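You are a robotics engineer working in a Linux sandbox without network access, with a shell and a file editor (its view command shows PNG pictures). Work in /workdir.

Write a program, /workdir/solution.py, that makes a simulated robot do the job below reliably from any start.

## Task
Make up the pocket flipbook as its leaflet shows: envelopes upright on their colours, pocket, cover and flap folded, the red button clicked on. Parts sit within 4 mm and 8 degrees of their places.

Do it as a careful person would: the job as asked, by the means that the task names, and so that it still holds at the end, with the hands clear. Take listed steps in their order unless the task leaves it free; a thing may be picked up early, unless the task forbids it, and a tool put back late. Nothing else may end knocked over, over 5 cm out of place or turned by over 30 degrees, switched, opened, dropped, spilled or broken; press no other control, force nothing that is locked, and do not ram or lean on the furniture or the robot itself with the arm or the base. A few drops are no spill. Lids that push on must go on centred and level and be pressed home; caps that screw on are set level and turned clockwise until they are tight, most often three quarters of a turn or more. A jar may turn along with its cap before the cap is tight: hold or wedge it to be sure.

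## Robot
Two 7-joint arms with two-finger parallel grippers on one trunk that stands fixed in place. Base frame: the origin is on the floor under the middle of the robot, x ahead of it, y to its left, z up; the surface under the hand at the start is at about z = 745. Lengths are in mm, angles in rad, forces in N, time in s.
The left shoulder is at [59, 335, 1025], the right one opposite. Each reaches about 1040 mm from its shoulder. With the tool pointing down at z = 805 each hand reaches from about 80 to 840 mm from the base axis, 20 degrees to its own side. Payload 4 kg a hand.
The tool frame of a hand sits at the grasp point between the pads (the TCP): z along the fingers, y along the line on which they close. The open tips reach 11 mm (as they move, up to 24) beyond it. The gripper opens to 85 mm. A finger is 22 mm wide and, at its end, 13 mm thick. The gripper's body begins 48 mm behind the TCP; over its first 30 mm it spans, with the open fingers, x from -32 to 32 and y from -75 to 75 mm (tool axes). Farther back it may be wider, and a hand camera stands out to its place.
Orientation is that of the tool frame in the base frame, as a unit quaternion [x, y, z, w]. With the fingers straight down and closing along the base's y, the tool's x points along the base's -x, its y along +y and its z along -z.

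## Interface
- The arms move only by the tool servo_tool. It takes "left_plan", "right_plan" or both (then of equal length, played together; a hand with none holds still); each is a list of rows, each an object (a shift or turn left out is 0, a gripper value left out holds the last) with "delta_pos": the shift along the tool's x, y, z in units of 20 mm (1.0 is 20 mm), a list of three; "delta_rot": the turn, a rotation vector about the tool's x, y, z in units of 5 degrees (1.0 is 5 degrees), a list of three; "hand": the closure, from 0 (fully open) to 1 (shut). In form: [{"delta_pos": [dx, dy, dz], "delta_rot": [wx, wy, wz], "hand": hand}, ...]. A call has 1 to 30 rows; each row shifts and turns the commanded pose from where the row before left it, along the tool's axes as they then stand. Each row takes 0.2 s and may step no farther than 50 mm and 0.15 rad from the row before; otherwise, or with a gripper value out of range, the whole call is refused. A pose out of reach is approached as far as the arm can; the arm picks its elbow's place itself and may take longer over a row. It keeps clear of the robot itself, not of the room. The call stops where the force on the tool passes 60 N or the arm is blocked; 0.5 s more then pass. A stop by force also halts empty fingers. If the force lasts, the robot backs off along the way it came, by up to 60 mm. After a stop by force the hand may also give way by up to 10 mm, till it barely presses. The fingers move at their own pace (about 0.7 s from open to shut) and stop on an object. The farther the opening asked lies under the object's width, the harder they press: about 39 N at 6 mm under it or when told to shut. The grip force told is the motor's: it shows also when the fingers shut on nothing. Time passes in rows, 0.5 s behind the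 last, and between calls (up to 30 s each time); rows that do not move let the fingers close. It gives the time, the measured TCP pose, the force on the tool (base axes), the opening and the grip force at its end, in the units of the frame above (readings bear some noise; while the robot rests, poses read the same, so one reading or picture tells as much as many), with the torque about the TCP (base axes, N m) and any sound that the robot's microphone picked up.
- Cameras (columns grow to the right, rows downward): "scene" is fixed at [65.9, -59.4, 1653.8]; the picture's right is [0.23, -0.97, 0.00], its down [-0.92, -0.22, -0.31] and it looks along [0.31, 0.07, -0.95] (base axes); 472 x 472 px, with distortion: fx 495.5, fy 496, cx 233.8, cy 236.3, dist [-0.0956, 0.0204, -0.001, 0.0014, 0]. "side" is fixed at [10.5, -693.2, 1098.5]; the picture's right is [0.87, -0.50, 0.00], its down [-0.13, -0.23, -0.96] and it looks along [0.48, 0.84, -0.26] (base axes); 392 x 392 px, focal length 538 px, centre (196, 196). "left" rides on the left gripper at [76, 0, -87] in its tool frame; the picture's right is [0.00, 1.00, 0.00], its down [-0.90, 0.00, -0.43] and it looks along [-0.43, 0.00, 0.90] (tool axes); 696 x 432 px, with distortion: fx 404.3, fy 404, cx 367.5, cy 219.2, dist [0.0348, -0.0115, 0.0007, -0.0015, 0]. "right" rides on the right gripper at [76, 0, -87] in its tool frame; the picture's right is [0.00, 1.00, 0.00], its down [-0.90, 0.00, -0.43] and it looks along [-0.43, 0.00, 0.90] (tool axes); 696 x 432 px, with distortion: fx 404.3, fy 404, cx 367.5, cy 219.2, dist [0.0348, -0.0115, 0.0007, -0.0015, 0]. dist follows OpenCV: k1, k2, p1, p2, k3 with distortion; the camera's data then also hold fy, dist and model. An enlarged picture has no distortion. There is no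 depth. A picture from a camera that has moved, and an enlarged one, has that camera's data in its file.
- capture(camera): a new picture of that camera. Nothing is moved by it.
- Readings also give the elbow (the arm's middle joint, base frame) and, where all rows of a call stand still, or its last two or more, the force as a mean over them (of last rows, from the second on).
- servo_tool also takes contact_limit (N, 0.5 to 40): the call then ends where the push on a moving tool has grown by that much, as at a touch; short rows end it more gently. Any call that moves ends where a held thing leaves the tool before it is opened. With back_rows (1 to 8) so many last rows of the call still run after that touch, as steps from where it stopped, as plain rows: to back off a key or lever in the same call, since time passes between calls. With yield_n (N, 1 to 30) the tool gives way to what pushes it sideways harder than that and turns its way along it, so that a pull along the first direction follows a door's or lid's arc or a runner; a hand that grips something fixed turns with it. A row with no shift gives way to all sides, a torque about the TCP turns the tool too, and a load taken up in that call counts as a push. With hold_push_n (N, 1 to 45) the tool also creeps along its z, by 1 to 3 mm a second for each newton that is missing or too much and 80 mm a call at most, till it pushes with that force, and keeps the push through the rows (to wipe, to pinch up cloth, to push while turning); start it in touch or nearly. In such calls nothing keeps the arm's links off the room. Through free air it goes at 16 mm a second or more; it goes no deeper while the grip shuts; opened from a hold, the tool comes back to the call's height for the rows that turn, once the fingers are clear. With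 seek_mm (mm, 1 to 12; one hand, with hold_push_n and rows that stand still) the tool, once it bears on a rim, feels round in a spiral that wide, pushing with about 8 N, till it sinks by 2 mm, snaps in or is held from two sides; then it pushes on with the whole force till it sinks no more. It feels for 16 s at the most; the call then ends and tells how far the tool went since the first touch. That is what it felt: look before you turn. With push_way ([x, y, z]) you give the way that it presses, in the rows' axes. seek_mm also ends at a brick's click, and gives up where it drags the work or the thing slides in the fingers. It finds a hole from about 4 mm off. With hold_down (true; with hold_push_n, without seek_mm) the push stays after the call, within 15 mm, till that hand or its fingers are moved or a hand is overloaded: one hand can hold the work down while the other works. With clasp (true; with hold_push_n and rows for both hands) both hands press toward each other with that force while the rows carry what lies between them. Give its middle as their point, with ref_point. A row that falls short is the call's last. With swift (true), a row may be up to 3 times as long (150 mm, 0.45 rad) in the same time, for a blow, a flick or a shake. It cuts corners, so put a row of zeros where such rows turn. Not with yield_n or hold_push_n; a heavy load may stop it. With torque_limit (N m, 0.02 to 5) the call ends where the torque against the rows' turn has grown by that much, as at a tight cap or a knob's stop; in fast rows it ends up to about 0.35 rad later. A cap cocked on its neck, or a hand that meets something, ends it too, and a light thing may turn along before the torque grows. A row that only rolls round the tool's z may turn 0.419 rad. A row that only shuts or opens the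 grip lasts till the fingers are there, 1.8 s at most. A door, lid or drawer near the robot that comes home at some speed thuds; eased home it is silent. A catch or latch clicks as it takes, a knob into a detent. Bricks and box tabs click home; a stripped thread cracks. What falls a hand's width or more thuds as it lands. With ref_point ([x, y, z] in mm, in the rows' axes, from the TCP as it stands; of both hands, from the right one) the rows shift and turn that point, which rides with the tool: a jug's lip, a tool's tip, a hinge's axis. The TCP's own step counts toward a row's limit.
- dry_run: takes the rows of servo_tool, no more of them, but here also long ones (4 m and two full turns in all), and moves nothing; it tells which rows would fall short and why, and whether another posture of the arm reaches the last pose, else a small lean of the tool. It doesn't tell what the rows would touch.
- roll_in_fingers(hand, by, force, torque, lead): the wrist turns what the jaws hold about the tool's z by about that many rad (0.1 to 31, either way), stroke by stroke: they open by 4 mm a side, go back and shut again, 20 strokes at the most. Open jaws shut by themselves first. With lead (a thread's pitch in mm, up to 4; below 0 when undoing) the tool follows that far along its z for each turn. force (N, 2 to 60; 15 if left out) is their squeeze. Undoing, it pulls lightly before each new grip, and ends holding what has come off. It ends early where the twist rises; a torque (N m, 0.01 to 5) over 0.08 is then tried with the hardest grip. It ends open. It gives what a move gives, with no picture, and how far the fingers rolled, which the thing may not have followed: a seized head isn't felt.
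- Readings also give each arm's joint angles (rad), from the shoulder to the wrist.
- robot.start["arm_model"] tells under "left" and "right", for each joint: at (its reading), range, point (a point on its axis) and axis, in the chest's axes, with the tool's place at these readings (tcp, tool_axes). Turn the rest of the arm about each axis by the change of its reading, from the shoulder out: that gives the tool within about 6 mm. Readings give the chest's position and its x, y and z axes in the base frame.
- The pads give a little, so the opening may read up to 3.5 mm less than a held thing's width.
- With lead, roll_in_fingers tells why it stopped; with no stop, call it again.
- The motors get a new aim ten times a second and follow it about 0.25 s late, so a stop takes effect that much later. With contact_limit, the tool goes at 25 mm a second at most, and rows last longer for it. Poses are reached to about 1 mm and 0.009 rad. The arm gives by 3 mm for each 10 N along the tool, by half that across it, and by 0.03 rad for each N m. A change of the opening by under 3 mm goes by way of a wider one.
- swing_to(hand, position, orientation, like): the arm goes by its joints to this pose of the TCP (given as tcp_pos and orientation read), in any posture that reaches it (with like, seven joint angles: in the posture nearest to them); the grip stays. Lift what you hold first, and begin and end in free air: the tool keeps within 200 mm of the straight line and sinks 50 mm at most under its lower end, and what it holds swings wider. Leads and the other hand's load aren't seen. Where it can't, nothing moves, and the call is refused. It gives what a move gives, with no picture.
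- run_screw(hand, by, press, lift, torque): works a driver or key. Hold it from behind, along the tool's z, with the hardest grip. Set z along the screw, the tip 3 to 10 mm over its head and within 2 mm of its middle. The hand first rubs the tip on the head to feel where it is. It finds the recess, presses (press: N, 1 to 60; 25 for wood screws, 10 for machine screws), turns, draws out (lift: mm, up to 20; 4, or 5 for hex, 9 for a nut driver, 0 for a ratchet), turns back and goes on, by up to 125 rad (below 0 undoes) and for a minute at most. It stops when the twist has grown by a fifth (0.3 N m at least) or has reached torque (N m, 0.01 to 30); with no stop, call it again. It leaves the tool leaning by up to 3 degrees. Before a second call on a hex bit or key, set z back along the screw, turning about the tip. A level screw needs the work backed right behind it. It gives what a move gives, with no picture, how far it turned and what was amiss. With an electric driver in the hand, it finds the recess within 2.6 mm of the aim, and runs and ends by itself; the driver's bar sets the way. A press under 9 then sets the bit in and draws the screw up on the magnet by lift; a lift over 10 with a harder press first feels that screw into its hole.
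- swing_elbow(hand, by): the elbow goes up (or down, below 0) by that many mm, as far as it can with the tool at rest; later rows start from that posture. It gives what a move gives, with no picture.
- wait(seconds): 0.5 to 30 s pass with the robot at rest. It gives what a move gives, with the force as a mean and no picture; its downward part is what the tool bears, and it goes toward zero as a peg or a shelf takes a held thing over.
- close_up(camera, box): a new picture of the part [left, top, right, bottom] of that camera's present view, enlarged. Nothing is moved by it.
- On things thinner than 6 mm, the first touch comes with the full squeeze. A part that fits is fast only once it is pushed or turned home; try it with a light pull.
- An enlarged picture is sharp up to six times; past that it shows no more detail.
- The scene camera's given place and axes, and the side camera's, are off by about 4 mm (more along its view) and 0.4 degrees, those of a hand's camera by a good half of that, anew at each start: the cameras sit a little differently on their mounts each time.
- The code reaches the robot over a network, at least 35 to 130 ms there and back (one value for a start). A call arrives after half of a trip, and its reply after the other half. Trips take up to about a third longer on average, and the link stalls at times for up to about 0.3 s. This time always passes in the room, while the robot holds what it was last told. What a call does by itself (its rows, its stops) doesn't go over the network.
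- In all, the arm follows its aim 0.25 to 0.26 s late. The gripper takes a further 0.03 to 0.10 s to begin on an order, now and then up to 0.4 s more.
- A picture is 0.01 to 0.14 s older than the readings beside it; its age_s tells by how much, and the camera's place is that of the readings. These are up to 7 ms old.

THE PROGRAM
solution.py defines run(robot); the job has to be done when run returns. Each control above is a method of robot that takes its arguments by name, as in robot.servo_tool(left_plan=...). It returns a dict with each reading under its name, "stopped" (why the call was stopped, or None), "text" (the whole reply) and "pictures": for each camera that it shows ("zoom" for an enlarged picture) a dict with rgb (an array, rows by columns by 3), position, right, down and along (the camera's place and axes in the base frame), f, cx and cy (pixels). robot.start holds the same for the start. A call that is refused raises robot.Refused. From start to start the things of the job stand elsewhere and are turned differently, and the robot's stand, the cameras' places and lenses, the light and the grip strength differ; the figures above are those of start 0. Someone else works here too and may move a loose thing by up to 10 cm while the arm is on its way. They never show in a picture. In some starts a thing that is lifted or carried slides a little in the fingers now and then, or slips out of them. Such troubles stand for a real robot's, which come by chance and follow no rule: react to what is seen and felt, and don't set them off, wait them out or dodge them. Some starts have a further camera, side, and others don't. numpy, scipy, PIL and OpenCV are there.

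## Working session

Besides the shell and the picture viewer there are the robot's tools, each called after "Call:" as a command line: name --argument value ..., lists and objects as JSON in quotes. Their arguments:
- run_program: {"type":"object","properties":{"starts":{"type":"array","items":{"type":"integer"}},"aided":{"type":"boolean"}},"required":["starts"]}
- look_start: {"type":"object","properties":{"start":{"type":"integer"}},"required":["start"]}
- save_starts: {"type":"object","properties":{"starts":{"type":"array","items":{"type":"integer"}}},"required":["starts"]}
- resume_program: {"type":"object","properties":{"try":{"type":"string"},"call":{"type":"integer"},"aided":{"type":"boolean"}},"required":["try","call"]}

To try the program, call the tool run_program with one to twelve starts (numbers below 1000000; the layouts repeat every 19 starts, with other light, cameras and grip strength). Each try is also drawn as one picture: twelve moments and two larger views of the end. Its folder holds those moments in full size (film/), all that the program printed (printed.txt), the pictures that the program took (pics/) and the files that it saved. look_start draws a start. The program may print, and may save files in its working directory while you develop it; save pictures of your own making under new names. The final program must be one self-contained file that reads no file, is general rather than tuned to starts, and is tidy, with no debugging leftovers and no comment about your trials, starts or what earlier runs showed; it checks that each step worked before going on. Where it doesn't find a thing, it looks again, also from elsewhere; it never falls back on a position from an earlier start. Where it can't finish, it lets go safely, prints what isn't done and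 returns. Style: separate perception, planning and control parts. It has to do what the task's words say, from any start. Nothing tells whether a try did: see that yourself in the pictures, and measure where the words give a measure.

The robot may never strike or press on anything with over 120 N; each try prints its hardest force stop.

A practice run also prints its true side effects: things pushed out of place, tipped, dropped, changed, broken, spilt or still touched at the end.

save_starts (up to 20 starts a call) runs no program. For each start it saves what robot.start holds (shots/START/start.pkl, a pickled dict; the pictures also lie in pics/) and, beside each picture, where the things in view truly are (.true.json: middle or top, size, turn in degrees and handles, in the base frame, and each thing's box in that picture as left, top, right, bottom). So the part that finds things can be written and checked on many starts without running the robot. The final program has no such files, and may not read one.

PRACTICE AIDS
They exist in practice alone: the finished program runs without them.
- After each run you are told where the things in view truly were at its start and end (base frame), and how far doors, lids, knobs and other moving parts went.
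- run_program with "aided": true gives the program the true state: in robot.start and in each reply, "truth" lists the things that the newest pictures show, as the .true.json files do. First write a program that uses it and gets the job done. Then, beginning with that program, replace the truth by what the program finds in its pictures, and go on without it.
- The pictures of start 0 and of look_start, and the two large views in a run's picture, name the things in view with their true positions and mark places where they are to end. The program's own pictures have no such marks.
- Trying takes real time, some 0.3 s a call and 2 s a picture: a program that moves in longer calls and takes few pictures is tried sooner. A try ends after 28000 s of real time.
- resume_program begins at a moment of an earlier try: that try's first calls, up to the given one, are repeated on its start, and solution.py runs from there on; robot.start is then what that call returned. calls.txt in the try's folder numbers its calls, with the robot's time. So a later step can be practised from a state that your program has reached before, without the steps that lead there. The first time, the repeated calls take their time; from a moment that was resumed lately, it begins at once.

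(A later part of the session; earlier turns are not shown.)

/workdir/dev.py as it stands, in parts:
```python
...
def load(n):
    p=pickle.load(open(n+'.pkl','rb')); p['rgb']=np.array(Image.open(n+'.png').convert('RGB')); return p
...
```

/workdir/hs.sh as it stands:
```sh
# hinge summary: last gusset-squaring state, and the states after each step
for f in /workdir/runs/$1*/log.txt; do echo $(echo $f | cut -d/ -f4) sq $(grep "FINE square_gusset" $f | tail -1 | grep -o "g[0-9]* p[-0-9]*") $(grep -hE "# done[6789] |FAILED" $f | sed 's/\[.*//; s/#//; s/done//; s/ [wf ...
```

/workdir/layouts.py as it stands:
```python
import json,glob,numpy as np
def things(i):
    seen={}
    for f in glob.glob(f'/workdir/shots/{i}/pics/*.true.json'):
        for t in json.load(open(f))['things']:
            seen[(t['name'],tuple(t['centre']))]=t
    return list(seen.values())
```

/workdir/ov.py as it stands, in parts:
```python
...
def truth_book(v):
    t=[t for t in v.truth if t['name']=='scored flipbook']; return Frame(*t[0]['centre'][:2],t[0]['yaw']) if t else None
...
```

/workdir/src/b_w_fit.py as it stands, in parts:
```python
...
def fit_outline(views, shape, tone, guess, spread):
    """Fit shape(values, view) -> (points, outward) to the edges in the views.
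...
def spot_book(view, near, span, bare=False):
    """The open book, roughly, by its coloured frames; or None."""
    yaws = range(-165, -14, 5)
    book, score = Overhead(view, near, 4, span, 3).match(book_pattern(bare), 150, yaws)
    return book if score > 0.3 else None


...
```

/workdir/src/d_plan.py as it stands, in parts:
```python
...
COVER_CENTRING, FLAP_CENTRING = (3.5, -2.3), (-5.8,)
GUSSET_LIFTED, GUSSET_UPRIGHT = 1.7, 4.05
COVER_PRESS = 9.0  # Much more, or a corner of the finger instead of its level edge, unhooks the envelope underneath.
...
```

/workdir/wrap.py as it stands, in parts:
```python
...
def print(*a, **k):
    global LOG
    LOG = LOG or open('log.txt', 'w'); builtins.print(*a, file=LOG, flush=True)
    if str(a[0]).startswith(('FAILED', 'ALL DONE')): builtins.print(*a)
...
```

Call:
run_program --starts '[170,171,172,173,174,175,176,177]' --aided true

```text
start 170: the program ran to its end; ended at 570 s after 344 calls; force stops 0; side effects: none; picture: runs/091_start170/film.png
truly, at the start (base frame, mm): scored flipbook middle [354.0, -19.0, 755.0], turned -94.0 degrees; hook-backed envelope middle [424.0, 174.0, 759.0], turned -109.0 degrees; hook-backed envelope middle [359.0, -179.0, 759.0], turned -101.0 degrees; hook-backed envelope middle [444.0, -196.0, 759.0], turned -101.0 degrees; hook-backed envelope middle [342.0, 201.0, 759.0], turned -109.0 degrees; closure button middle [248.0, -142.0, 751.0], turned -127.0 degrees; tall fir half middle [531.0, 310.0, 797.0], turned -90.0 degrees; pocket flipbook leaflet middle [639.0, -14.0, 878.0], turned -90.0 degrees; envelope rest middle [402.0, -188.0, 751.0], turned -11.0 degrees; window wall middle [469.0, 330.0, 780.0], turned -90.0 degrees; envelope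 rest middle [383.0, 188.0, 751.0], turned -19.0 degrees; snowy roof middle [372.0, 298.0, 775.0], turned -90.0 degrees; gable wall middle [531.0, 394.0, 806.0], turned -90.0 degrees; scored flipbook cover middle [359.0, 74.0, 751.0], turned to 6.9 degrees (shut 90.0, open 0.0); scored flipbook closure flap middle [349.0, -89.0, 752.0], turned to 22.0 degrees (shut 90.0, open 0.0); scored flipbook spine middle [357.0, 29.0, 746.0], turned to -0.0 degrees (shut 90.0, open 0.0)
truly, at the end (base frame, mm): scored flipbook middle [357.0, -17.0, 755.0], turned -94.0 degrees; hook-backed envelope middle [389.0, -17.0, 753.0], turned 86.0 degrees; hook-backed envelope middle [327.0, -13.0, 753.0], turned 86.0 degrees; hook-backed envelope middle [389.0, -21.0, 748.0], turned -94.0 degrees; hook-backed envelope middle [327.0, -14.0, 748.0], turned -94.0 degrees; closure button middle [356.0, -36.0, 764.0], turned -130.0 degrees; door wall middle [469.0, 498.0, 796.0], turned -90.0 degrees; short fir half middle [469.0, 414.0, 785.0], turned -90.0 degrees; snowy roof middle [372.0, 298.0, 775.0], turned -90.0 degrees; village base middle [300.0, 530.0, 754.0], turned -90.0 degrees; window wall middle [469.0, 330.0, 780.0], turned -90.0 degrees; battery tea light middle [270.0, 305.0, 763.0], turned -90.0 degrees; gable wall middle [531.0, 394.0, 806.0], turned -90.0 degrees; window wall middle [531.0, 478.0, 790.0], turned -90.0 degrees; tall fir half middle [531.0, 310.0, 797.0], turned -90.0 degrees; card holder middle [500.0, 530.0, 752.0], turned -90.0 degrees
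truly, parts that move: scored flipbook cover turns from 90 (shut) to 0 (open) degrees: 6.9 at the start, 2.9 to 100.5 on the way, 93.2 at the end; scored flipbook closure flap turns from 90 (shut) to 0 (open) degrees: 22 at the start, -0.2 to 93 on the way, 90.9 at the end; scored flipbook spine turns from 90 (shut) to 0 (open) degrees: -0 at the start, -3.2 to 99.9 on the way, 86.5 at the end; scored flipbook gusset turns from 90 (shut) to 0 (open) degrees: -0 at the start, -0 to 90.2 on the way, 87.6 at the end; scored flipbook pocket turns from 90 (shut) to 0 (open) degrees: 20 at the start, 15 to 95.6 on the way, 91.1 at the end; scored flipbook wing turns from 90 (shut) to 0 (open) degrees: -0 at the start, -1.9 to 98.1 on the way, 88.1 at the end
ALL DONE 344 569.7

start 171: the program ran to its end; ended at 67 s after 24 calls; force stops 0; side effects: none; picture: runs/091_start171/film.png
truly, at the start (base frame, mm): scored flipbook middle [326.0, 0.0, 755.0], turned -69.0 degrees; hook-backed envelope middle [450.0, 196.0, 759.0], turned -83.0 degrees; hook-backed envelope middle [347.0, -198.0, 759.0], turned -85.0 degrees; hook-backed envelope middle [432.0, -190.0, 759.0], turned -85.0 degrees; hook-backed envelope middle [365.0, 186.0, 759.0], turned -83.0 degrees; closure button middle [485.0, 4.0, 751.0], turned -83.0 degrees; envelope rest middle [390.0, -194.0, 751.0], turned 5.0 degrees; envelope rest middle [407.0, 191.0, 751.0], turned 7.0 degrees; pocket flipbook leaflet middle [636.0, 41.0, 878.0], turned -89.0 degrees; snowy roof middle [372.0, 298.0, 775.0], turned -90.0 degrees; tall fir half middle [531.0, 310.0, 797.0], turned -90.0 degrees; window wall middle [469.0, 330.0, 780.0], turned -90.0 degrees; scored flipbook cover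 middle [292.0, 87.0, 751.0], turned to 6.9 degrees (shut 90.0, open 0.0); scored flipbook closure flap middle [351.0, -66.0, 752.0], turned to 22.0 degrees (shut 90.0, open 0.0); scored flipbook spine middle [308.0, 44.0, 746.0], turned to -0.0 degrees (shut 90.0, open 0.0); scored flipbook wing middle [344.0, -45.0, 746.0], turned to -0.0 degrees (shut 90.0, open 0.0)
truly, at the end (base frame, mm): scored flipbook middle [326.0, 0.0, 755.0], turned -69.0 degrees; hook-backed envelope middle [450.0, 196.0, 759.0], turned -83.0 degrees; hook-backed envelope middle [347.0, -198.0, 759.0], turned -85.0 degrees; hook-backed envelope middle [432.0, -190.0, 759.0], turned -85.0 degrees; hook-backed envelope middle [365.0, 186.0, 759.0], turned -83.0 degrees; closure button middle [485.0, 4.0, 751.0], turned -83.0 degrees; door wall middle [469.0, 498.0, 796.0], turned -90.0 degrees; short fir half middle [469.0, 414.0, 785.0], turned -90.0 degrees; snowy roof middle [372.0, 298.0, 775.0], turned -90.0 degrees; village base middle [300.0, 530.0, 754.0], turned -90.0 degrees; window wall middle [469.0, 330.0, 780.0], turned -90.0 degrees; battery tea light middle [270.0, 305.0, 763.0], turned -90.0 degrees; gable wall middle [531.0, 394.0, 806.0], turned -90.0 degrees; window wall middle [469.0, 582.0, 790.0], turned -90.0 degrees; window wall middle [531.0, 478.0, 790.0], turned -90.0 degrees; tall fir half middle [531.0, 310.0, 797.0], turned -90.0 degrees
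truly, parts that move: scored flipbook cover turns from 90 (shut) to 0 (open) degrees: 6.9 at the start, 6.9 to 6.9 on the way, 6.9 at the end; scored flipbook closure flap turns from 90 (shut) to 0 (open) degrees: 22 at the start, 22 to 22 on the way, 22 at the end; scored flipbook spine turns from 90 (shut) to 0 (open) degrees: -0 at the start, -0 to -0 on the way, -0 at the end; scored flipbook wing turns from 90 (shut) to 0 (open) degrees: -0 at the start, -0 to -0 on the way, -0 at the end; scored flipbook gusset turns from 90 (shut) to 0 (open) degrees: -0 at the start, -0 to -0 on the way, -0 at the end; scored flipbook pocket turns from 90 (shut) to 0 (open) degrees: 20 at the start, 20 to 20 on the way, 20 at the end
FAILED finding the parts the left camera does not show the book clearly

start 172: the program ran to its end; ended at 569 s after 318 calls; force stops 0; side effects: none; picture: runs/091_start172/film.png
truly, at the start (base frame, mm): scored flipbook middle [380.0, -39.0, 755.0], turned -78.0 degrees; hook-backed envelope middle [354.0, 173.0, 759.0], turned -82.0 degrees; hook-backed envelope middle [367.0, -174.0, 759.0], turned -81.0 degrees; hook-backed envelope middle [452.0, -160.0, 759.0], turned -81.0 degrees; hook-backed envelope middle [269.0, 162.0, 759.0], turned -82.0 degrees; closure button middle [488.0, -29.0, 751.0], turned -103.0 degrees; pocket flipbook leaflet middle [643.0, 15.0, 878.0], turned -89.0 degrees; scored flipbook cover middle [362.0, 52.0, 751.0], turned to 6.9 degrees (shut 90.0, open 0.0); envelope rest middle [409.0, -167.0, 751.0], turned 9.0 degrees; scored flipbook closure flap middle [395.0, -108.0, 752.0], turned to 22.0 degrees (shut 90.0, open 0.0); scored flipbook spine middle [371.0, 8.0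, 746.0], turned to -0.0 degrees (shut 90.0, open 0.0); envelope rest middle [312.0, 168.0, 751.0], turned 8.0 degrees; scored flipbook wing middle [390.0, -87.0, 746.0], turned to -0.0 degrees (shut 90.0, open 0.0); tall fir half middle [531.0, 310.0, 797.0], turned -90.0 degrees; snowy roof middle [372.0, 298.0, 775.0], turned -90.0 degrees; window wall middle [469.0, 330.0, 780.0], turned -90.0 degrees
truly, at the end (base frame, mm): scored flipbook middle [380.0, -29.0, 755.0], turned -85.0 degrees; hook-backed envelope middle [411.0, -23.0, 753.0], turned 95.0 degrees; hook-backed envelope middle [349.0, -29.0, 753.0], turned 95.0 degrees; hook-backed envelope middle [412.0, -25.0, 748.0], turned -86.0 degrees; hook-backed envelope middle [350.0, -30.0, 748.0], turned -85.0 degrees; closure button middle [381.0, -48.0, 764.0], turned -53.0 degrees; door wall middle [469.0, 498.0, 796.0], turned -90.0 degrees; short fir half middle [469.0, 414.0, 785.0], turned -90.0 degrees; snowy roof middle [372.0, 298.0, 775.0], turned -90.0 degrees; village base middle [300.0, 530.0, 754.0], turned -90.0 degrees; window wall middle [469.0, 330.0, 780.0], turned -90.0 degrees; gable wall middle [531.0, 394.0, 806.0], turned -90.0 degrees; battery tea light middle [270.0, 305.0, 763.0], turned -90.0 degrees; window wall middle [469.0, 582.0, 790.0], turned -90.0 degrees; window wall middle [531.0, 478.0, 790.0], turned -90.0 degrees; tall fir half middle [531.0, 310.0, 797.0], turned -90.0 degrees
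truly, parts that move: scored flipbook cover turns from 90 (shut) to 0 (open) degrees: 6.9 at the start, 2.8 to 99.8 on the way, 96.3 at the end; scored flipbook closure flap turns from 90 (shut) to 0 (open) degrees: 22 at the start, -0.2 to 93.3 on the way, 90.4 at the end; scored flipbook spine turns from 90 (shut) to 0 (open) degrees: -0 at the start, -3.2 to 99.8 on the way, 83.3 at the end; scored flipbook wing turns from 90 (shut) to 0 (open) degrees: -0 at the start, -2.1 to 104.7 on the way, 88.7 at the end; scored flipbook gusset turns from 90 (shut) to 0 (open) degrees: -0 at the start, -0 to 99.7 on the way, 96.1 at the end; scored flipbook pocket turns from 90 (shut) to 0 (open) degrees: 20 at the start, 10.3 to 95.9 on the way, 82.6 at the end
ALL DONE 318 568.5

start 173: the program ran to its end; ended at 651 s after 355 calls; force stops 0; side effects: none; picture: runs/091_start173/film.png
truly, at the start (base frame, mm): scored flipbook middle [360.0, -34.0, 755.0], turned -102.0 degrees; hook-backed envelope middle [371.0, 179.0, 759.0], turned -90.0 degrees; hook-backed envelope middle [322.0, -186.0, 759.0], turned -90.0 degrees; hook-backed envelope middle [408.0, -186.0, 759.0], turned -90.0 degrees; hook-backed envelope middle [285.0, 180.0, 759.0], turned -90.0 degrees; closure button middle [268.0, -116.0, 751.0], turned 43.0 degrees; pocket flipbook leaflet middle [570.0, -16.0, 878.0], turned -95.0 degrees; tall fir half middle [531.0, 310.0, 797.0], turned -90.0 degrees; window wall middle [469.0, 330.0, 780.0], turned -90.0 degrees; scored flipbook cover middle [379.0, 58.0, 751.0], turned to 6.9 degrees (shut 90.0, open 0.0); envelope rest middle [365.0, -186.0, 751.0], turned 0.0 degrees; snowy roof middle [372.0, 298.0, 775.0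], turned -90.0 degrees; gable wall middle [531.0, 394.0, 806.0], turned -90.0 degrees; envelope rest middle [328.0, 179.0, 751.0], turned 0.0 degrees; scored flipbook spine middle [370.0, 13.0, 746.0], turned to -0.0 degrees (shut 90.0, open 0.0); scored flipbook closure flap middle [345.0, -102.0, 752.0], turned to 22.0 degrees (shut 90.0, open 0.0)
truly, at the end (base frame, mm): scored flipbook middle [361.0, -34.0, 755.0], turned -98.0 degrees; hook-backed envelope middle [392.0, -36.0, 753.0], turned 82.0 degrees; hook-backed envelope middle [332.0, -28.0, 753.0], turned 83.0 degrees; hook-backed envelope middle [393.0, -38.0, 748.0], turned -98.0 degrees; hook-backed envelope middle [331.0, -29.0, 748.0], turned -98.0 degrees; closure button middle [359.0, -53.0, 764.0], turned 172.0 degrees; short fir half middle [469.0, 414.0, 785.0], turned -90.0 degrees; door wall middle [469.0, 498.0, 796.0], turned -90.0 degrees; snowy roof middle [372.0, 298.0, 775.0], turned -90.0 degrees; village base middle [300.0, 530.0, 754.0], turned -90.0 degrees; window wall middle [469.0, 330.0, 780.0], turned -90.0 degrees; gable wall middle [531.0, 394.0, 806.0], turned -90.0 degrees; battery tea light middle [270.0, 305.0, 763.0], turned -90.0 degrees; window wall middle [469.0, 582.0, 790.0], turned -90.0 degrees; window wall middle [531.0, 478.0, 790.0], turned -90.0 degrees; tall fir half middle [531.0, 310.0, 797.0], turned -90.0 degrees
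truly, parts that move: scored flipbook cover turns from 90 (shut) to 0 (open) degrees: 6.9 at the start, 2.9 to 96.1 on the way, 93.9 at the end; scored flipbook spine turns from 90 (shut) to 0 (open) degrees: -0 at the start, -3.2 to 99.9 on the way, 85.7 at the end; scored flipbook closure flap turns from 90 (shut) to 0 (open) degrees: 22 at the start, -0.3 to 93 on the way, 90.5 at the end; scored flipbook gusset turns from 90 (shut) to 0 (open) degrees: -0 at the start, -0 to 91.5 on the way, 88 at the end; scored flipbook pocket turns from 90 (shut) to 0 (open) degrees: 20 at the start, 14.1 to 93.8 on the way, 90.7 at the end; scored flipbook wing turns from 90 (shut) to 0 (open) degrees: -0 at the start, -2.8 to 105.7 on the way, 88.6 at the end
ALL DONE 355 651.2

start 174: the program ran to its end; ended at 652 s after 338 calls; force stops 0; side effects: none; picture: runs/091_start174/film.png
truly, at the start (base frame, mm): scored flipbook middle [452.0, -33.0, 755.0], turned -86.0 degrees; hook-backed envelope middle [480.0, 137.0, 759.0], turned -80.0 degrees; hook-backed envelope middle [407.0, -232.0, 759.0], turned -90.0 degrees; hook-backed envelope middle [493.0, -233.0, 759.0], turned -90.0 degrees; hook-backed envelope middle [395.0, 122.0, 759.0], turned -80.0 degrees; closure button middle [461.0, -135.0, 751.0], turned -157.0 degrees; envelope rest middle [438.0, 130.0, 751.0], turned 10.0 degrees; scored flipbook cover middle [446.0, 60.0, 751.0], turned to 6.9 degrees (shut 90.0, open 0.0); snowy roof middle [472.0, 248.0, 775.0], turned -90.0 degrees; window wall middle [569.0, 280.0, 780.0], turned -90.0 degrees; tall fir half middle [631.0, 260.0, 797.0], turned -90.0 degrees; scored flipbook spine middle [449.0, 14.0, 746.0], turned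 to -0.0 degrees (shut 90.0, open 0.0); pocket flipbook leaflet middle [668.0, -84.0, 878.0], turned -90.0 degrees; gable wall middle [631.0, 344.0, 806.0], turned -90.0 degrees; scored flipbook gusset middle [390.0, -38.0, 746.0], turned to -0.0 degrees (shut 90.0, open 0.0); battery tea light middle [370.0, 255.0, 763.0], turned -90.0 degrees
truly, at the end (base frame, mm): scored flipbook middle [458.0, -65.0, 755.0], turned -87.0 degrees; hook-backed envelope middle [489.0, -61.0, 753.0], turned 93.0 degrees; hook-backed envelope middle [429.0, -64.0, 753.0], turned 93.0 degrees; hook-backed envelope middle [489.0, -63.0, 748.0], turned -87.0 degrees; hook-backed envelope middle [427.0, -66.0, 748.0], turned -87.0 degrees; closure button middle [459.0, -84.0, 764.0], turned 83.0 degrees; village base middle [400.0, 480.0, 754.0], turned -90.0 degrees; battery tea light middle [370.0, 255.0, 763.0], turned -90.0 degrees; door wall middle [569.0, 448.0, 796.0], turned -90.0 degrees; snowy roof middle [472.0, 248.0, 775.0], turned -90.0 degrees; short fir half middle [569.0, 364.0, 785.0], turned -90.0 degrees; window wall middle [569.0, 532.0, 790.0], turned -90.0 degrees; envelope rest middle [450.0, -233.0, 751.0], turned 0.0 degrees; window wall middle [569.0, 280.0, 780.0], turned -90.0 degrees; window wall middle [631.0, 428.0, 790.0], turned -90.0 degrees; gable wall middle [631.0, 344.0, 806.0], turned -90.0 degrees
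truly, parts that move: scored flipbook cover turns from 90 (shut) to 0 (open) degrees: 6.9 at the start, 2.8 to 99.3 on the way, 92.5 at the end; scored flipbook spine turns from 90 (shut) to 0 (open) degrees: -0 at the start, -3.1 to 99.9 on the way, 87.2 at the end; scored flipbook gusset turns from 90 (shut) to 0 (open) degrees: -0 at the start, -0 to 105.6 on the way, 99.3 at the end; scored flipbook closure flap turns from 90 (shut) to 0 (open) degrees: 22 at the start, -0.2 to 92.4 on the way, 89.9 at the end; scored flipbook wing turns from 90 (shut) to 0 (open) degrees: -0 at the start, -5.2 to 107.2 on the way, 89.2 at the end; scored flipbook pocket turns from 90 (shut) to 0 (open) degrees: 20 at the start, 12.2 to 93.4 on the way, 79.4 at the end
ALL DONE 338 651.6

start 175: the program ran to its end; ended at 625 s after 334 calls; force stops 0; side effects: none; picture: runs/091_start175/film.png
truly, at the start (base frame, mm): scored flipbook middle [521.0, -45.0, 755.0], turned -111.0 degrees; hook-backed envelope middle [748.0, 43.0, 759.0], turned -132.0 degrees; hook-backed envelope middle [397.0, -134.0, 759.0], turned -134.0 degrees; hook-backed envelope middle [459.0, -194.0, 759.0], turned -134.0 degrees; hook-backed envelope middle [684.0, 101.0, 759.0], turned -132.0 degrees; closure button middle [407.0, -9.0, 751.0], turned 132.0 degrees; envelope rest middle [428.0, -164.0, 751.0], turned -44.0 degrees; scored flipbook closure flap middle [496.0, -111.0, 752.0], turned to 22.0 degrees (shut 90.0, open 0.0); pocket flipbook leaflet middle [744.0, -286.0, 878.0], turned -134.0 degrees; scored flipbook wing middle [504.0, -91.0, 746.0], turned to -0.0 degrees (shut 90.0, open 0.0); scored flipbook cover middle [554.0, 42.0, 751.0], turned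 to 6.9 degrees (shut 90.0, open 0.0); scored flipbook pocket middle [443.0, -28.0, 751.0], turned to 20.0 degrees (shut 90.0, open 0.0); scored flipbook gusset middle [462.0, -23.0, 746.0], turned to -0.0 degrees (shut 90.0, open 0.0); scored flipbook spine middle [538.0, -1.0, 746.0], turned to -0.0 degrees (shut 90.0, open 0.0); battery tea light middle [689.0, 237.0, 763.0], turned -135.0 degrees; envelope rest middle [716.0, 72.0, 751.0], turned -42.0 degrees
truly, at the end (base frame, mm): scored flipbook middle [519.0, -49.0, 755.0], turned -110.0 degrees; hook-backed envelope middle [548.0, -59.0, 753.0], turned 70.0 degrees; hook-backed envelope middle [491.0, -38.0, 753.0], turned 69.0 degrees; hook-backed envelope middle [549.0, -60.0, 748.0], turned -111.0 degrees; hook-backed envelope middle [490.0, -37.0, 748.0], turned -110.0 degrees; closure button middle [512.0, -67.0, 764.0], turned 96.0 degrees; envelope rest middle [428.0, -164.0, 751.0], turned -44.0 degrees
truly, parts that move: scored flipbook closure flap turns from 90 (shut) to 0 (open) degrees: 22 at the start, -0.1 to 94.5 on the way, 92.5 at the end; scored flipbook wing turns from 90 (shut) to 0 (open) degrees: -0 at the start, -1.9 to 104 on the way, 86.6 at the end; scored flipbook cover turns from 90 (shut) to 0 (open) degrees: 6.9 at the start, 2.8 to 91.7 on the way, 85.4 at the end; scored flipbook pocket turns from 90 (shut) to 0 (open) degrees: 20 at the start, 16.5 to 92.9 on the way, 88.5 at the end; scored flipbook gusset turns from 90 (shut) to 0 (open) degrees: -0 at the start, -0 to 92.4 on the way, 90.3 at the end; scored flipbook spine turns from 90 (shut) to 0 (open) degrees: -0 at the start, -3.2 to 99.9 on the way, 94.3 at the end
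ALL DONE 334 624.6

start 176: the program ran to its end; ended at 594 s after 336 calls; force stops 0; side effects: none; picture: runs/091_start176/film.png
truly, at the start (base frame, mm): scored flipbook middle [381.0, -38.0, 755.0], turned -96.0 degrees; hook-backed envelope middle [412.0, 212.0, 759.0], turned -87.0 degrees; hook-backed envelope middle [297.0, -158.0, 759.0], turned -106.0 degrees; hook-backed envelope middle [379.0, -182.0, 759.0], turned -106.0 degrees; hook-backed envelope middle [326.0, 207.0, 759.0], turned -87.0 degrees; closure button middle [276.0, 118.0, 751.0], turned 149.0 degrees; pocket flipbook leaflet middle [608.0, 22.0, 878.0], turned -77.0 degrees; envelope rest middle [369.0, 210.0, 751.0], turned 3.0 degrees; scored flipbook cover middle [391.0, 55.0, 751.0], turned to 6.9 degrees (shut 90.0, open 0.0); snowy roof middle [372.0, 298.0, 775.0], turned -90.0 degrees; tall fir half middle [531.0, 310.0, 797.0], turned -90.0 degrees; window wall middle [469.0, 330.0, 780.0], turned -90.0 degrees; envelope rest middle [338.0, -170.0, 751.0], turned -16.0 degrees; scored flipbook spine middle [386.0, 9.0, 746.0], turned to -0.0 degrees (shut 90.0, open 0.0); scored flipbook closure flap middle [374.0, -108.0, 752.0], turned to 22.0 degrees (shut 90.0, open 0.0); scored flipbook wing middle [376.0, -86.0, 746.0], turned to -0.0 degrees (shut 90.0, open 0.0)
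truly, at the end (base frame, mm): scored flipbook middle [385.0, -28.0, 755.0], turned -96.0 degrees; hook-backed envelope middle [418.0, -29.0, 753.0], turned 84.0 degrees; hook-backed envelope middle [354.0, -22.0, 753.0], turned 83.0 degrees; hook-backed envelope middle [417.0, -31.0, 748.0], turned -96.0 degrees; hook-backed envelope middle [357.0, -24.0, 748.0], turned -96.0 degrees; closure button middle [383.0, -46.0, 764.0], turned 149.0 degrees; door wall middle [469.0, 498.0, 796.0], turned -90.0 degrees; short fir half middle [469.0, 414.0, 785.0], turned -90.0 degrees; snowy roof middle [372.0, 298.0, 775.0], turned -90.0 degrees; village base middle [300.0, 530.0, 754.0], turned -90.0 degrees; window wall middle [469.0, 330.0, 780.0], turned -90.0 degrees; gable wall middle [531.0, 394.0, 806.0], turned -90.0 degrees; battery tea light middle [270.0, 305.0, 763.0], turned -90.0 degrees; window wall middle [469.0, 582.0, 790.0], turned -90.0 degrees; window wall middle [531.0, 478.0, 790.0], turned -90.0 degrees; tall fir half middle [531.0, 310.0, 797.0], turned -90.0 degrees
truly, parts that move: scored flipbook cover turns from 90 (shut) to 0 (open) degrees: 6.9 at the start, 2.8 to 97.7 on the way, 91.8 at the end; scored flipbook spine turns from 90 (shut) to 0 (open) degrees: -0 at the start, -3.2 to 99.9 on the way, 87.9 at the end; scored flipbook closure flap turns from 90 (shut) to 0 (open) degrees: 22 at the start, -0.3 to 96 on the way, 93.6 at the end; scored flipbook wing turns from 90 (shut) to 0 (open) degrees: -0 at the start, -1.8 to 105.3 on the way, 85.4 at the end; scored flipbook gusset turns from 90 (shut) to 0 (open) degrees: -0 at the start, -0 to 102 on the way, 100.1 at the end; scored flipbook pocket turns from 90 (shut) to 0 (open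) degrees: 20 at the start, 9.3 to 94.1 on the way, 78.6 at the end
ALL DONE 336 594.1

start 177: the program ran to its end; ended at 585 s after 346 calls; force stops 0; side effects: none; picture: runs/091_start177/film.png
truly, at the start (base frame, mm): scored flipbook middle [456.0, 78.0, 755.0], turned -67.0 degrees; hook-backed envelope middle [435.0, 290.0, 759.0], turned -93.0 degrees; hook-backed envelope middle [393.0, -70.0, 759.0], turned -85.0 degrees; hook-backed envelope middle [478.0, -63.0, 759.0], turned -85.0 degrees; hook-backed envelope middle [349.0, 294.0, 759.0], turned -93.0 degrees; closure button middle [369.0, -136.0, 751.0], turned 19.0 degrees; window wall middle [519.0, 430.0, 780.0], turned -90.0 degrees; tall fir half middle [581.0, 410.0, 797.0], turned -90.0 degrees; gable wall middle [581.0, 494.0, 806.0], turned -90.0 degrees; snowy roof middle [422.0, 398.0, 775.0], turned -90.0 degrees; short fir half middle [519.0, 514.0, 785.0], turned -90.0 degrees; window wall middle [581.0, 578.0, 790.0], turned -90.0 degrees; envelope rest middle [435.0, -66.0, 751.0], turned 5.0 degrees; door wall middle [519.0, 598.0, 796.0], turned -90.0 degrees; envelope rest middle [392.0, 292.0, 751.0], turned -3.0 degrees; scored flipbook closure flap middle [483.0, 13.0, 752.0], turned to 22.0 degrees (shut 90.0, open 0.0)
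truly, at the end (base frame, mm): scored flipbook middle [454.0, 75.0, 755.0], turned -67.0 degrees; hook-backed envelope middle [484.0, 89.0, 753.0], turned 113.0 degrees; hook-backed envelope middle [426.0, 64.0, 753.0], turned 113.0 degrees; hook-backed envelope middle [483.0, 89.0, 748.0], turned -67.0 degrees; hook-backed envelope middle [427.0, 64.0, 748.0], turned -67.0 degrees; closure button middle [462.0, 58.0, 764.0], turned -23.0 degrees; snowy roof middle [422.0, 398.0, 775.0], turned -90.0 degrees; battery tea light middle [320.0, 405.0, 763.0], turned -90.0 degrees; window wall middle [519.0, 430.0, 780.0], turned -90.0 degrees; envelope rest middle [392.0, 292.0, 751.0], turned -3.0 degrees; short fir half middle [519.0, 514.0, 785.0], turned -90.0 degrees; village base middle [350.0, 630.0, 754.0], turned -90.0 degrees; gable wall middle [581.0, 494.0, 806.0], turned -90.0 degrees; door wall middle [519.0, 598.0, 796.0], turned -90.0 degrees; tall fir half middle [581.0, 410.0, 797.0], turned -90.0 degrees; window wall middle [581.0, 578.0, 790.0], turned -90.0 degrees
truly, parts that move: scored flipbook closure flap turns from 90 (shut) to 0 (open) degrees: 22 at the start, -0.3 to 99 on the way, 96.7 at the end; scored flipbook spine turns from 90 (shut) to 0 (open) degrees: -0 at the start, -3.2 to 100.6 on the way, 98.5 at the end; scored flipbook cover turns from 90 (shut) to 0 (open) degrees: 6.9 at the start, 0.8 to 89.5 on the way, 81.2 at the end; scored flipbook gusset turns from 90 (shut) to 0 (open) degrees: -0 at the start, -0 to 102.9 on the way, 96.9 at the end; scored flipbook pocket turns from 90 (shut) to 0 (open) degrees: 20 at the start, 15.6 to 93.7 on the way, 82 at the end; scored flipbook wing turns from 90 (shut) to 0 (open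) degrees: -0 at the start, -2 to 98 on the way, 82.2 at the end
ALL DONE 346 584.6
```

```bash
cd /workdir; sh hs.sh 091; for f in runs/091*/log.txt; do echo $(grep "FINE square" $f | grep -o " g[0-9]*"); done; grep -hE "TAKE FAILED|NOT still|refused|>>" runs/091*/log.txt | cut -c1-140 | head -20
```

```text
091_start170 sq g90 p15 6 g89 p92 7 g88 p92 s84 c96 f-0 8 g88 p92 s85 c95 w89 f92 9 g88 p92 s86 c94 w88 f93
091_start171 sq FAILED finding the parts the left camera does not show the book clearly
091_start172 sq g95 p10 6 g95 p87 7 g96 p84 s82 c98 f-0 8 g96 p84 s83 c97 w89 f92 9 g96 p84 s83 c97 w89 f92
091_start173 sq g92 p14 6 g89 p92 7 g88 p92 s85 c95 f-0 8 g88 p92 s85 c95 w89 f92 9 g88 p92 s86 c95 w89 f92
091_start174 sq g93 p12 6 g96 p85 7 g99 p80 s85 c95 f-0 8 g100 p80 s86 c94 w89 f92 9 g100 p80 s87 c93 w89 f92
091_start175 sq g89 p16 6 g91 p90 7 g90 p89 s90 c91 f0 8 g90 p90 s92 c88 w89 f92 9 g90 p90 s94 c86 w87 f94
091_start176 sq g96 p9 6 g100 p82 7 g100 p80 s83 c97 f-0 8 g100 p80 s84 c96 w89 f92 297 TAKE FAILED button 0 9 g100 p80 s88 c92 w86 f96
091_start177 sq g90 p16 6 g95 p86 7 g97 p83 s91 c89 f0 8 g97 p83 s99 c81 w82 f99 302 TAKE FAILED button 0 9 g97 p83 s99 c81 w82 f99
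g10 g10 g26 g54 g75 g83 g87 g88 g90

g10 g10 g22 g47 g66 g77 g82 g83 g95
g10 g12 g20 g59 g60 g61 g70 g77 g80 g92
g10 g12 g24 g57 g79 g85 g93
g10 g13 g20 g49 g74 g77 g83 g89
g10 g12 g37 g59 g62 g71 g80 g88 g90 g90 g96
g10 g12 g19 g48 g72 g79 g83 g90
  >> 329 servo_tool stopped in row 10 (left hand): the force on the tool changed by as much as was asked; the commanded pose now lies on the
  >> 303 servo_tool stopped in row 10 (left hand): the force on the tool changed by as much as was asked; the commanded pose now lies on the
  >> 340 servo_tool stopped in row 10 (left hand): the force on the tool changed by as much as was asked; the commanded pose now lies on the
  >> 323 servo_tool stopped in row 11 (left hand): the force on the tool changed by as much as was asked; the commanded pose now lies on the
  >> 319 servo_tool stopped in row 12 (left hand): the force on the tool changed by as much as was asked; the commanded pose now lies on the
 297 NOT still there button
 297 TAKE FAILED button 0 [-135.6 -120.5   25. ] [-0.2  0.   0.3]
  >> 321 servo_tool stopped in row 11 (left hand): the force on the tool changed by as much as was asked; the commanded pose now lies on the
 302 NOT still there button
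 302 TAKE FAILED button 0 [-94.8  94.2  24.9] [-0.6  1.1 -0.3]
  >> 331 servo_tool stopped in row 10 (left hand): the force on the tool changed by as much as was asked; the commanded pose now lies on the
```

```bash
cd /workdir && sed -i 's/1.7, 4.05/1.7, 3.8/' src/d_plan.py; cat runs/091_start171/log.txt | cut -c1-200; ls runs/091_start171/ | head -50; grep -B3 -A4 "NOT still" runs/091_start17[67]/log.txt | cut -c1-160; cat mont.py; cat t25.py | head -40
```

```text
== 0 finding the parts @call 0 t=0
FAILED finding the parts the left camera does not show the book clearly
   # failed g-0 p20 s-0 c7 w-0 f22 [3.9 5.  0. ] 1.0 0 (r87.8 v186.0 n3.0 t-7) (r-263.5 v30.9 n45.5 t-7) (r108.8 v103.1 n0.4 t-7) (r-240.7 v-51.4 n42.7 t-7)
calls.txt
film
film.png
i022_failed_side.png
i023_failed_scene.png
log.txt
pics
printed.txt
solution.py
state0.pkl
v003_scene.pkl
v003_scene.png
v005_left.pkl
v005_left.png
v007_left.pkl
v007_left.png
v009_left.pkl
v009_left.png
v011_left.pkl
v011_left.png
v013_left.pkl
v013_left.png
v015_left.pkl
v015_left.png
v017_left.pkl
v017_left.png
v019_left.pkl
v019_left.png
v021_left.pkl
v021_left.png
runs/091_start176/log.txt-== 9 the button @call 289 t=513
runs/091_start176/log.txt- 291 travel<reach_for l grip  [-27.1  43.1  52.1] F [0. 0. 0.] w25.9/0
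runs/091_start176/log.txt- 295 see button True (276.3,117.4,0.0,h0) err [-0.3  0.6] 149.0 z4 t0
runs/091_start176/log.txt: 297 NOT still there button
runs/091_start176/log.txt- 297 TAKE FAILED button 0 [-135.6 -120.5   25. ] [-0.2  0.   0.3]
runs/091_start176/log.txt- 300 see button True (263.0,176.3,0.0,h0) err [-0.   0.7] 140.0 z4 t0
runs/091_start176/log.txt- 302 see button True (262.7,176.8,0.0,h0) err [0.3 0.2] 140.0 z4 t0
runs/091_start176/log.txt- 308 close_on_button<take l grip  [-188.8 -144.3    4.8] F [-1.  0.  1.] w18.3/34
--
runs/091_start177/log.txt-== 9 the button @call 295 t=504
runs/091_start177/log.txt- 297 travel<reach_for l grip  [-34.2  44.4  52. ] F [ 1.  0. -0.] w26.1/0
runs/091_start177/log.txt- 300 see button True (500.4,199.6,0.0,h0) err [-0.4  0.4] 19.0 z4 t0
runs/091_start177/log.txt: 302 NOT still there button
runs/091_start177/log.txt- 302 TAKE FAILED button 0 [-94.8  94.2  24.9] [-0.6  1.1 -0.3]
runs/091_start177/log.txt- 305 see button True (567.8,148.2,0.0,h0) err [ 0.2 -0.2] 15.0 z4 t0
runs/091_start177/log.txt- 307 see button True (568.0,147.8,0.0,h0) err [-0.   0.2] 15.0 z4 t0
runs/091_start177/log.txt- 315 close_on_button<take l grip  [-20.8 128.7   4.9] F [-2.  1. -0.] w17.6/24
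import sys
from PIL import Image, ImageDraw
def mont(files, out, cols, scale=1.0, labels=None, crop=None):
    ims=[Image.open(f).convert('RGB') if isinstance(f,str) else Image.fromarray(f) for f in files]
    if crop: ims=[i.crop(crop) for i in ims]
    ims=[i.resize((int(i.width*scale),int(i.height*scale)),Image.LANCZOS) for i in ims]
    w=max(i.width for i in ims);h=max(i.height for i in ims)
    rows=(len(ims)+cols-1)//cols
    M=Image.new('RGB',(w*cols,h*rows))
    for k,i in enumerate(ims):
        M.paste(i,((k%cols)*w,(k//cols)*h))
        ImageDraw.Draw(M).text(((k%cols)*w+3,(k//cols)*h+3),labels[k] if labels else (files[k].split('/')[-1] if isinstance(files[k],str) else str(k)),fill=(255,255,0),stroke_width=1,stroke_fill=(0,0,0))
    M.save(out)
if __name__=='__main__':
    mont(sys.argv[4:],sys.argv[1],int(sys.argv[2]),float(sys.argv[3]))
exec(open('ov.py').read())
def dist(Ls,Rs):
    T=cKDTree(np.vstack([skin(p,w) for p,w in Ls])); return round(min(T.query(skin(p,w))[0].min() for p,w in Rs))
hold=[(pressing([-13+k,42,9.5],SWEEP_AXES),0) for k in (-4,3)]
print('now', dist(hold,[(p,36) for p in FLAP_RAISE]), dist(hold,[(backed(FLAP_RAISE[-1],45),36)]))
for lean,w in ((12,64),(15,50),(15,56),(18,44)):
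  for side in (-15,-22,-30):
    ax=tool(0,lean,0)
    print(lean,w,side,[dist(hold,[(fork(np.array([u,side,z]),ax,w,FLAP),w)]) for u,z in ((84,2),(66,36),(56,2),(43,10))], 'inner z', round(w*np.sin(np.radians(lean))+6.35*np.sin(np.radians(lean)),1))
print('pinch vs pocket hold')
for st in ((10,86),(10,100),(10,110),(10,120),(30,125),(98,100),(52,98)):
    print(st, dist([(pinching(*st),4)],[(POCKET_HOLD,0)]), dist([(pinching(*st),4)],[(POCKET_TIP_HOLD,0)]))
```

```bash
cd /workdir && python mont.py view/m.png 3 0.6 runs/091_start171/v00[579]_left.png runs/091_start171/v01[135]_left.png; cat t22.py | head -30; cat ov.py; cat collect.py | head -30; ls runs/*/v0*_left.pkl | wc -l
```

```text
exec(open('ov.py').read())
def dist(Ls,Rs):
    T=cKDTree(np.vstack([skin(p,w) for p,w in Ls])); return min(T.query(skin(p,w))[0].min() for p,w in Rs)
def flapposes(side):
    crease=fork(np.array([95.5, side, 0]), tool(0, 8, 0), 24, FLAP)
    arc=[((crease[0]+[-12,0,0]+a,crease[1]),24) for a in FLAP.arc(8,70,4)]
    fk=[(fork(FLAP.point(*s,side),tool(0,25,0),36,FLAP),36) for s in ((45, 88, 12), (65, 108, 13), (85, 125, 14),(98, 140, 14.5))]
    return arc+fk+[(backed(fk[-1][0],45),36)]
def report(axes,side,r=28,fside=-22):
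    st=((50, 80, 103), (50, 55, 100), (50, 52, 66), (50, 70, 54), (55, 90, 52),(62, 105, 52), (72, 125, 48), (84, 145, 41), (92, 158, 37),(94, 162, 37))
    sweep=[(behind(COVER,axes,*s,side),0) for s in st]; land=[(behind(COVER,axes,*s,side),0) for s in ((94,162,37),(95,167,r),(95,181,r))]
    hold=[(pressing([-43+r+k,side,9.5],axes),0) for k in (-4,4)]
    print(f'side {side} fside {fside} tip {lowest_tip(axes)-24*axes[:,2]}', 'pocket %.0f leave %.0f fork %.0f'%(dist(sweep,[(POCKET_TIP_HOLD,0)]),dist(land,[(p,0) for p in POCKET_LEAVE+[FLAP_HOLD]]),dist(hold,flapposes(fside))),
      'land',[round(dist(hold,[(p,0) for p in flap_landing(a)])) for a in FLAP_AZIMUTHS], 'ext', (skin(hold[0][0],0)[skin(hold[0][0],0)[:,2]<28][:,0].max()-(-47+r)).round(1))
report(SWEEP_AXES,36,37); report(SWEEP_AXES,36)
for ax in ((-8,32,160),(-20,32,160),(-35,32,160),(-30,32,140),(-45,32,150),(-45,35,135),(-20,36,180),(-15,36,175),(0,32,180)):
    print(ax)
    for side,fs in ((36,-22),(3,-22),(3,-32)): report(tool(*ax),side,28,fs)
exec(open('/workdir/dev.py').read())
def truth_book(v):
    t=[t for t in v.truth if t['name']=='scored flipbook']; return Frame(*t[0]['centre'][:2],t[0]['yaw']) if t else None
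def draw(v,pts,col,im=None):
    im=v.rgb.astype(np.uint8).copy() if im is None else im
    for p in v.project(np.atleast_2d(pts)): cv2.circle(im,(int(p[0]*16-8),int(p[1]*16-8)),14,col,-1,cv2.LINE_AA,4)
    return im
def state(run,k):
    S=pickle.load(open(glob.glob(f'/workdir/runs/{run}*/state{k}.pkl')[0],'rb')); fr=lambda t:t and Frame(*t); bl=lambda B:[(fr(b[0]),*b[1:]) for b in B]
    r=Room(); r.leaflet,r.rests,r.kit,r.table=fr(S['leaflet']),bl(S['rests']),bl(S['kit']),S['table']
    M={h:Kinematics(S['start']['arm_model'][h],np.array(S['start']['chest position'])) for h in HANDS}
    return S,Planner(M,r),fr(S['book']),{k:fr(v) for k,v in S['things'].items()},{h:np.array(S['rd'][h+'_joint angles']) for h in HANDS}

import pickle
from PIL import Image
def save(o,cam,name):
    pic=o['pictures'][cam]; Image.fromarray(pic['rgb']).save(name+'.png')
    d={k:v for k,v in pic.items() if k!='rgb'}; d['truth']=o.get('truth'); d['rd']={k:v for k,v in o.items() if k.startswith(('left_','right_'))}
    pickle.dump(d,open(name+'.pkl','wb'))
def run(robot):
    rd=dict(robot.start); L,R=Arm(robot,'left',rd),Arm(robot,'right',rd); T={}
    BASE=Frame(0,0,-90)
    def look(cam,name):
        o=robot.capture(camera=cam); save(o,cam,name)
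        for t in o.get('truth',[]): T[t['name'],tuple(t['centre'])]=t
    def swing(a,poses,w=None):
        sw,e=a.model.best_swivel(poses)
        if e<0.25: print('ease',a.name,e)
        if w is not None: a.grip(w)
        a.swing(poses[0],a.model.refined(a.model.posture(*poses[0],sw),poses[0]))
    def home(a): swing(a,[(np.array([330,430*a.model.outward,1020]),BASE.rot@tool())])
    for a in(L,R): swing(a,[(np.array([320,190*a.model.outward,1060]),BASE.rot@tool())])
    look('left','out_left'); look('right','out_right')
    home(L); home(R); look('scene','scene')
    b=[t for t in T.values() if t['name']=='scored flipbook'][0]; B=Frame(*b['centre'][:2],b['yaw'])
    env=[t for t in T.values() if 'hook' in t['name']]; env.sort(key=lambda t:-t['centre'][1]); E={}
    for pair,names in((env[:2],('cream','red')),(env[2:],('green','blue'))):
        for t,n in zip(sorted(pair,key=lambda t:t['centre'][0]),names): E[n]=Frame(*t['centre'][:2],t['yaw'])
    bt=[t for t in T.values() if 'button' in t['name']][0]['centre']
    for a,names in((L,('red','cream')),(R,('blue','green'))):
        o=a.model.outward
        for k,roll in enumerate((-95*o,5*o)):
2135
```

View /workdir/view/m.png

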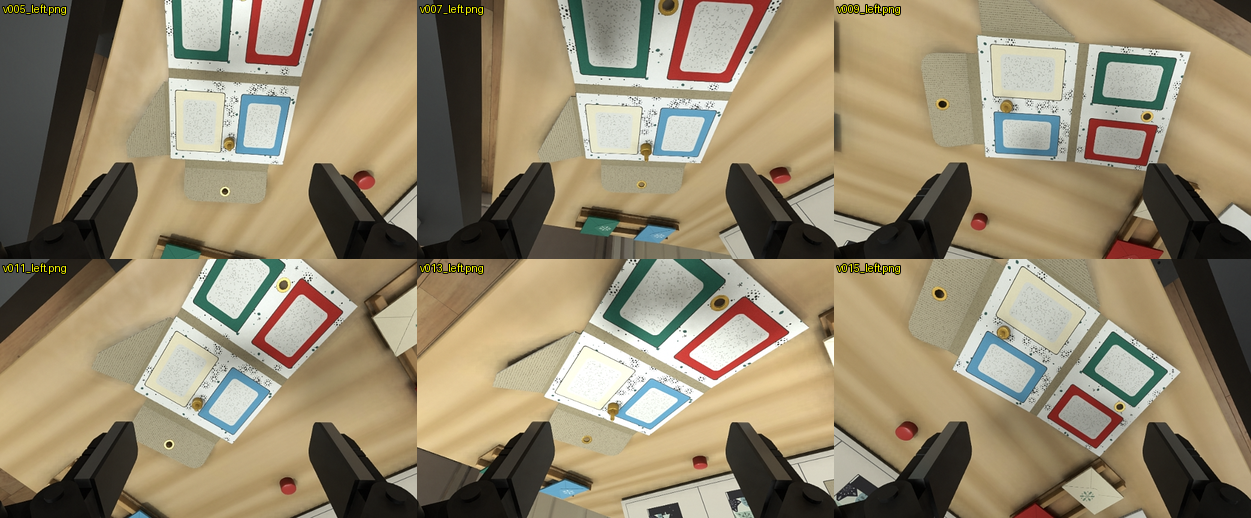

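```bash
cd /workdir && cat dev.py; cat > t27.py <<'EOF'
exec(open('ov.py').read())
for ns in ((5,7,9),(11,13,15),(17,19,21)):
    vs=[load(f'runs/091_start171/v{n:03d}_left') for n in ns]
    tb=truth_book(vs[-1]); rough=spot_book(vs[-1],tb.origin,250)
    print(tb.origin,tb.yaw,rough.origin,rough.yaw)
    for g in (rough,tb):
        print(fit_outline(vs, open_book_shape, paleness, [*g.origin[:2], g.yaw, 6] + [0] * 5,[20, 20, 10, 3, 4, 4, 4, 0.3, 0.3]))
EOF
python t27.py
```

```text
import glob,pickle,json,os,time
from PIL import Image
exec(''.join(open(f).read() for f in sorted(glob.glob('/workdir/src/[a-f]_*.py'))))
np.set_printoptions(precision=2,suppress=True,linewidth=170)
from layouts import things
from mont import mont
def load(n):
    p=pickle.load(open(n+'.pkl','rb')); p['rgb']=np.array(Image.open(n+'.png').convert('RGB')); return p
SHOTS=sorted(int(os.path.basename(d)) for d in glob.glob('/workdir/shots/*'))
def shot(i,cam): return pickle.load(open(f'/workdir/shots/{i}/start.pkl','rb'))['pictures'][cam]
LAYT={}
def layout(i):
    i%=19
    if i in LAYT: return LAYT[i]
    T={}
    for k in SHOTS:
        if k%19==i:
            for t in things(k): T[t['name'],tuple(np.round(np.array(t['centre'])/4))]=t
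    for f in glob.glob('/workdir/runs/*/out_*.pkl')+glob.glob('/workdir/runs/*/scene.pkl'):
        if int(f.split('start')[1].split('/')[0])%19==i:
            for t in pickle.load(open(f,'rb'))['truth'] or []: T[t['name'],tuple(np.round(np.array(t['centre'])/4))]=t
    T=list(T.values()); fr=lambda t,h=0:Frame(*t['centre'][:2],t['yaw'],h); o={}
    o['book']=fr([t for t in T if t['name']=='scored flipbook'][0])
    env=sorted([t for t in T if 'hook' in t['name']],key=lambda t:-t['centre'][1])
    env=[t for k,t in enumerate(env) if all(np.linalg.norm(np.array(t['centre'])-e['centre'])>10 for e in env[:k])]
    for pair,names in((env[:2],('cream','red')),(env[2:],('green','blue'))):
        for t,n in zip(sorted(pair,key=lambda t:t['centre'][0]),names): o[n]=fr(t,13)
    o['button']=fr([t for t in T if 'button' in t['name']][0])
    l=[t for t in T if t['name']=='pocket flipbook leaflet']; o['leaflet']=fr(l[0]).moved(0,-96.5) if l else None
    o['all']=T; LAYT[i]=o; return o
CAM=np.array([[0,1,0],[-.902,0,-.431],[-.431,0,.902]]).T
def V_(f,corr=np.zeros(3),w=None):
    p=load(f); v=View(p,p.get('mount',np.eye(3)),np.r_[p.get('corr',corr),0,0,0][:5]); v.truth=p.get('truth')
    if 'hands' in p:
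        for pose,wd in p['hands']: v.hide(skin(pose,wd),4)
    elif w is not None:
        R=v.axes@CAM.T; v.hide(skin((p['position']-R@[76,0,-87],R),w),4)
    return v
def fm(F): return f'({F.origin[0]:.1f},{F.origin[1]:.1f},{F.yaw:.1f})'Traceback (most recent call last):
  File "/workdir/t27.py", line 4, in <module>
    tb=truth_book(vs[-1]); rough=spot_book(vs[-1],tb.origin,250)
  File "<string>", line 3, in truth_book
AttributeError: 'dict' object has no attribute 'truth'
```

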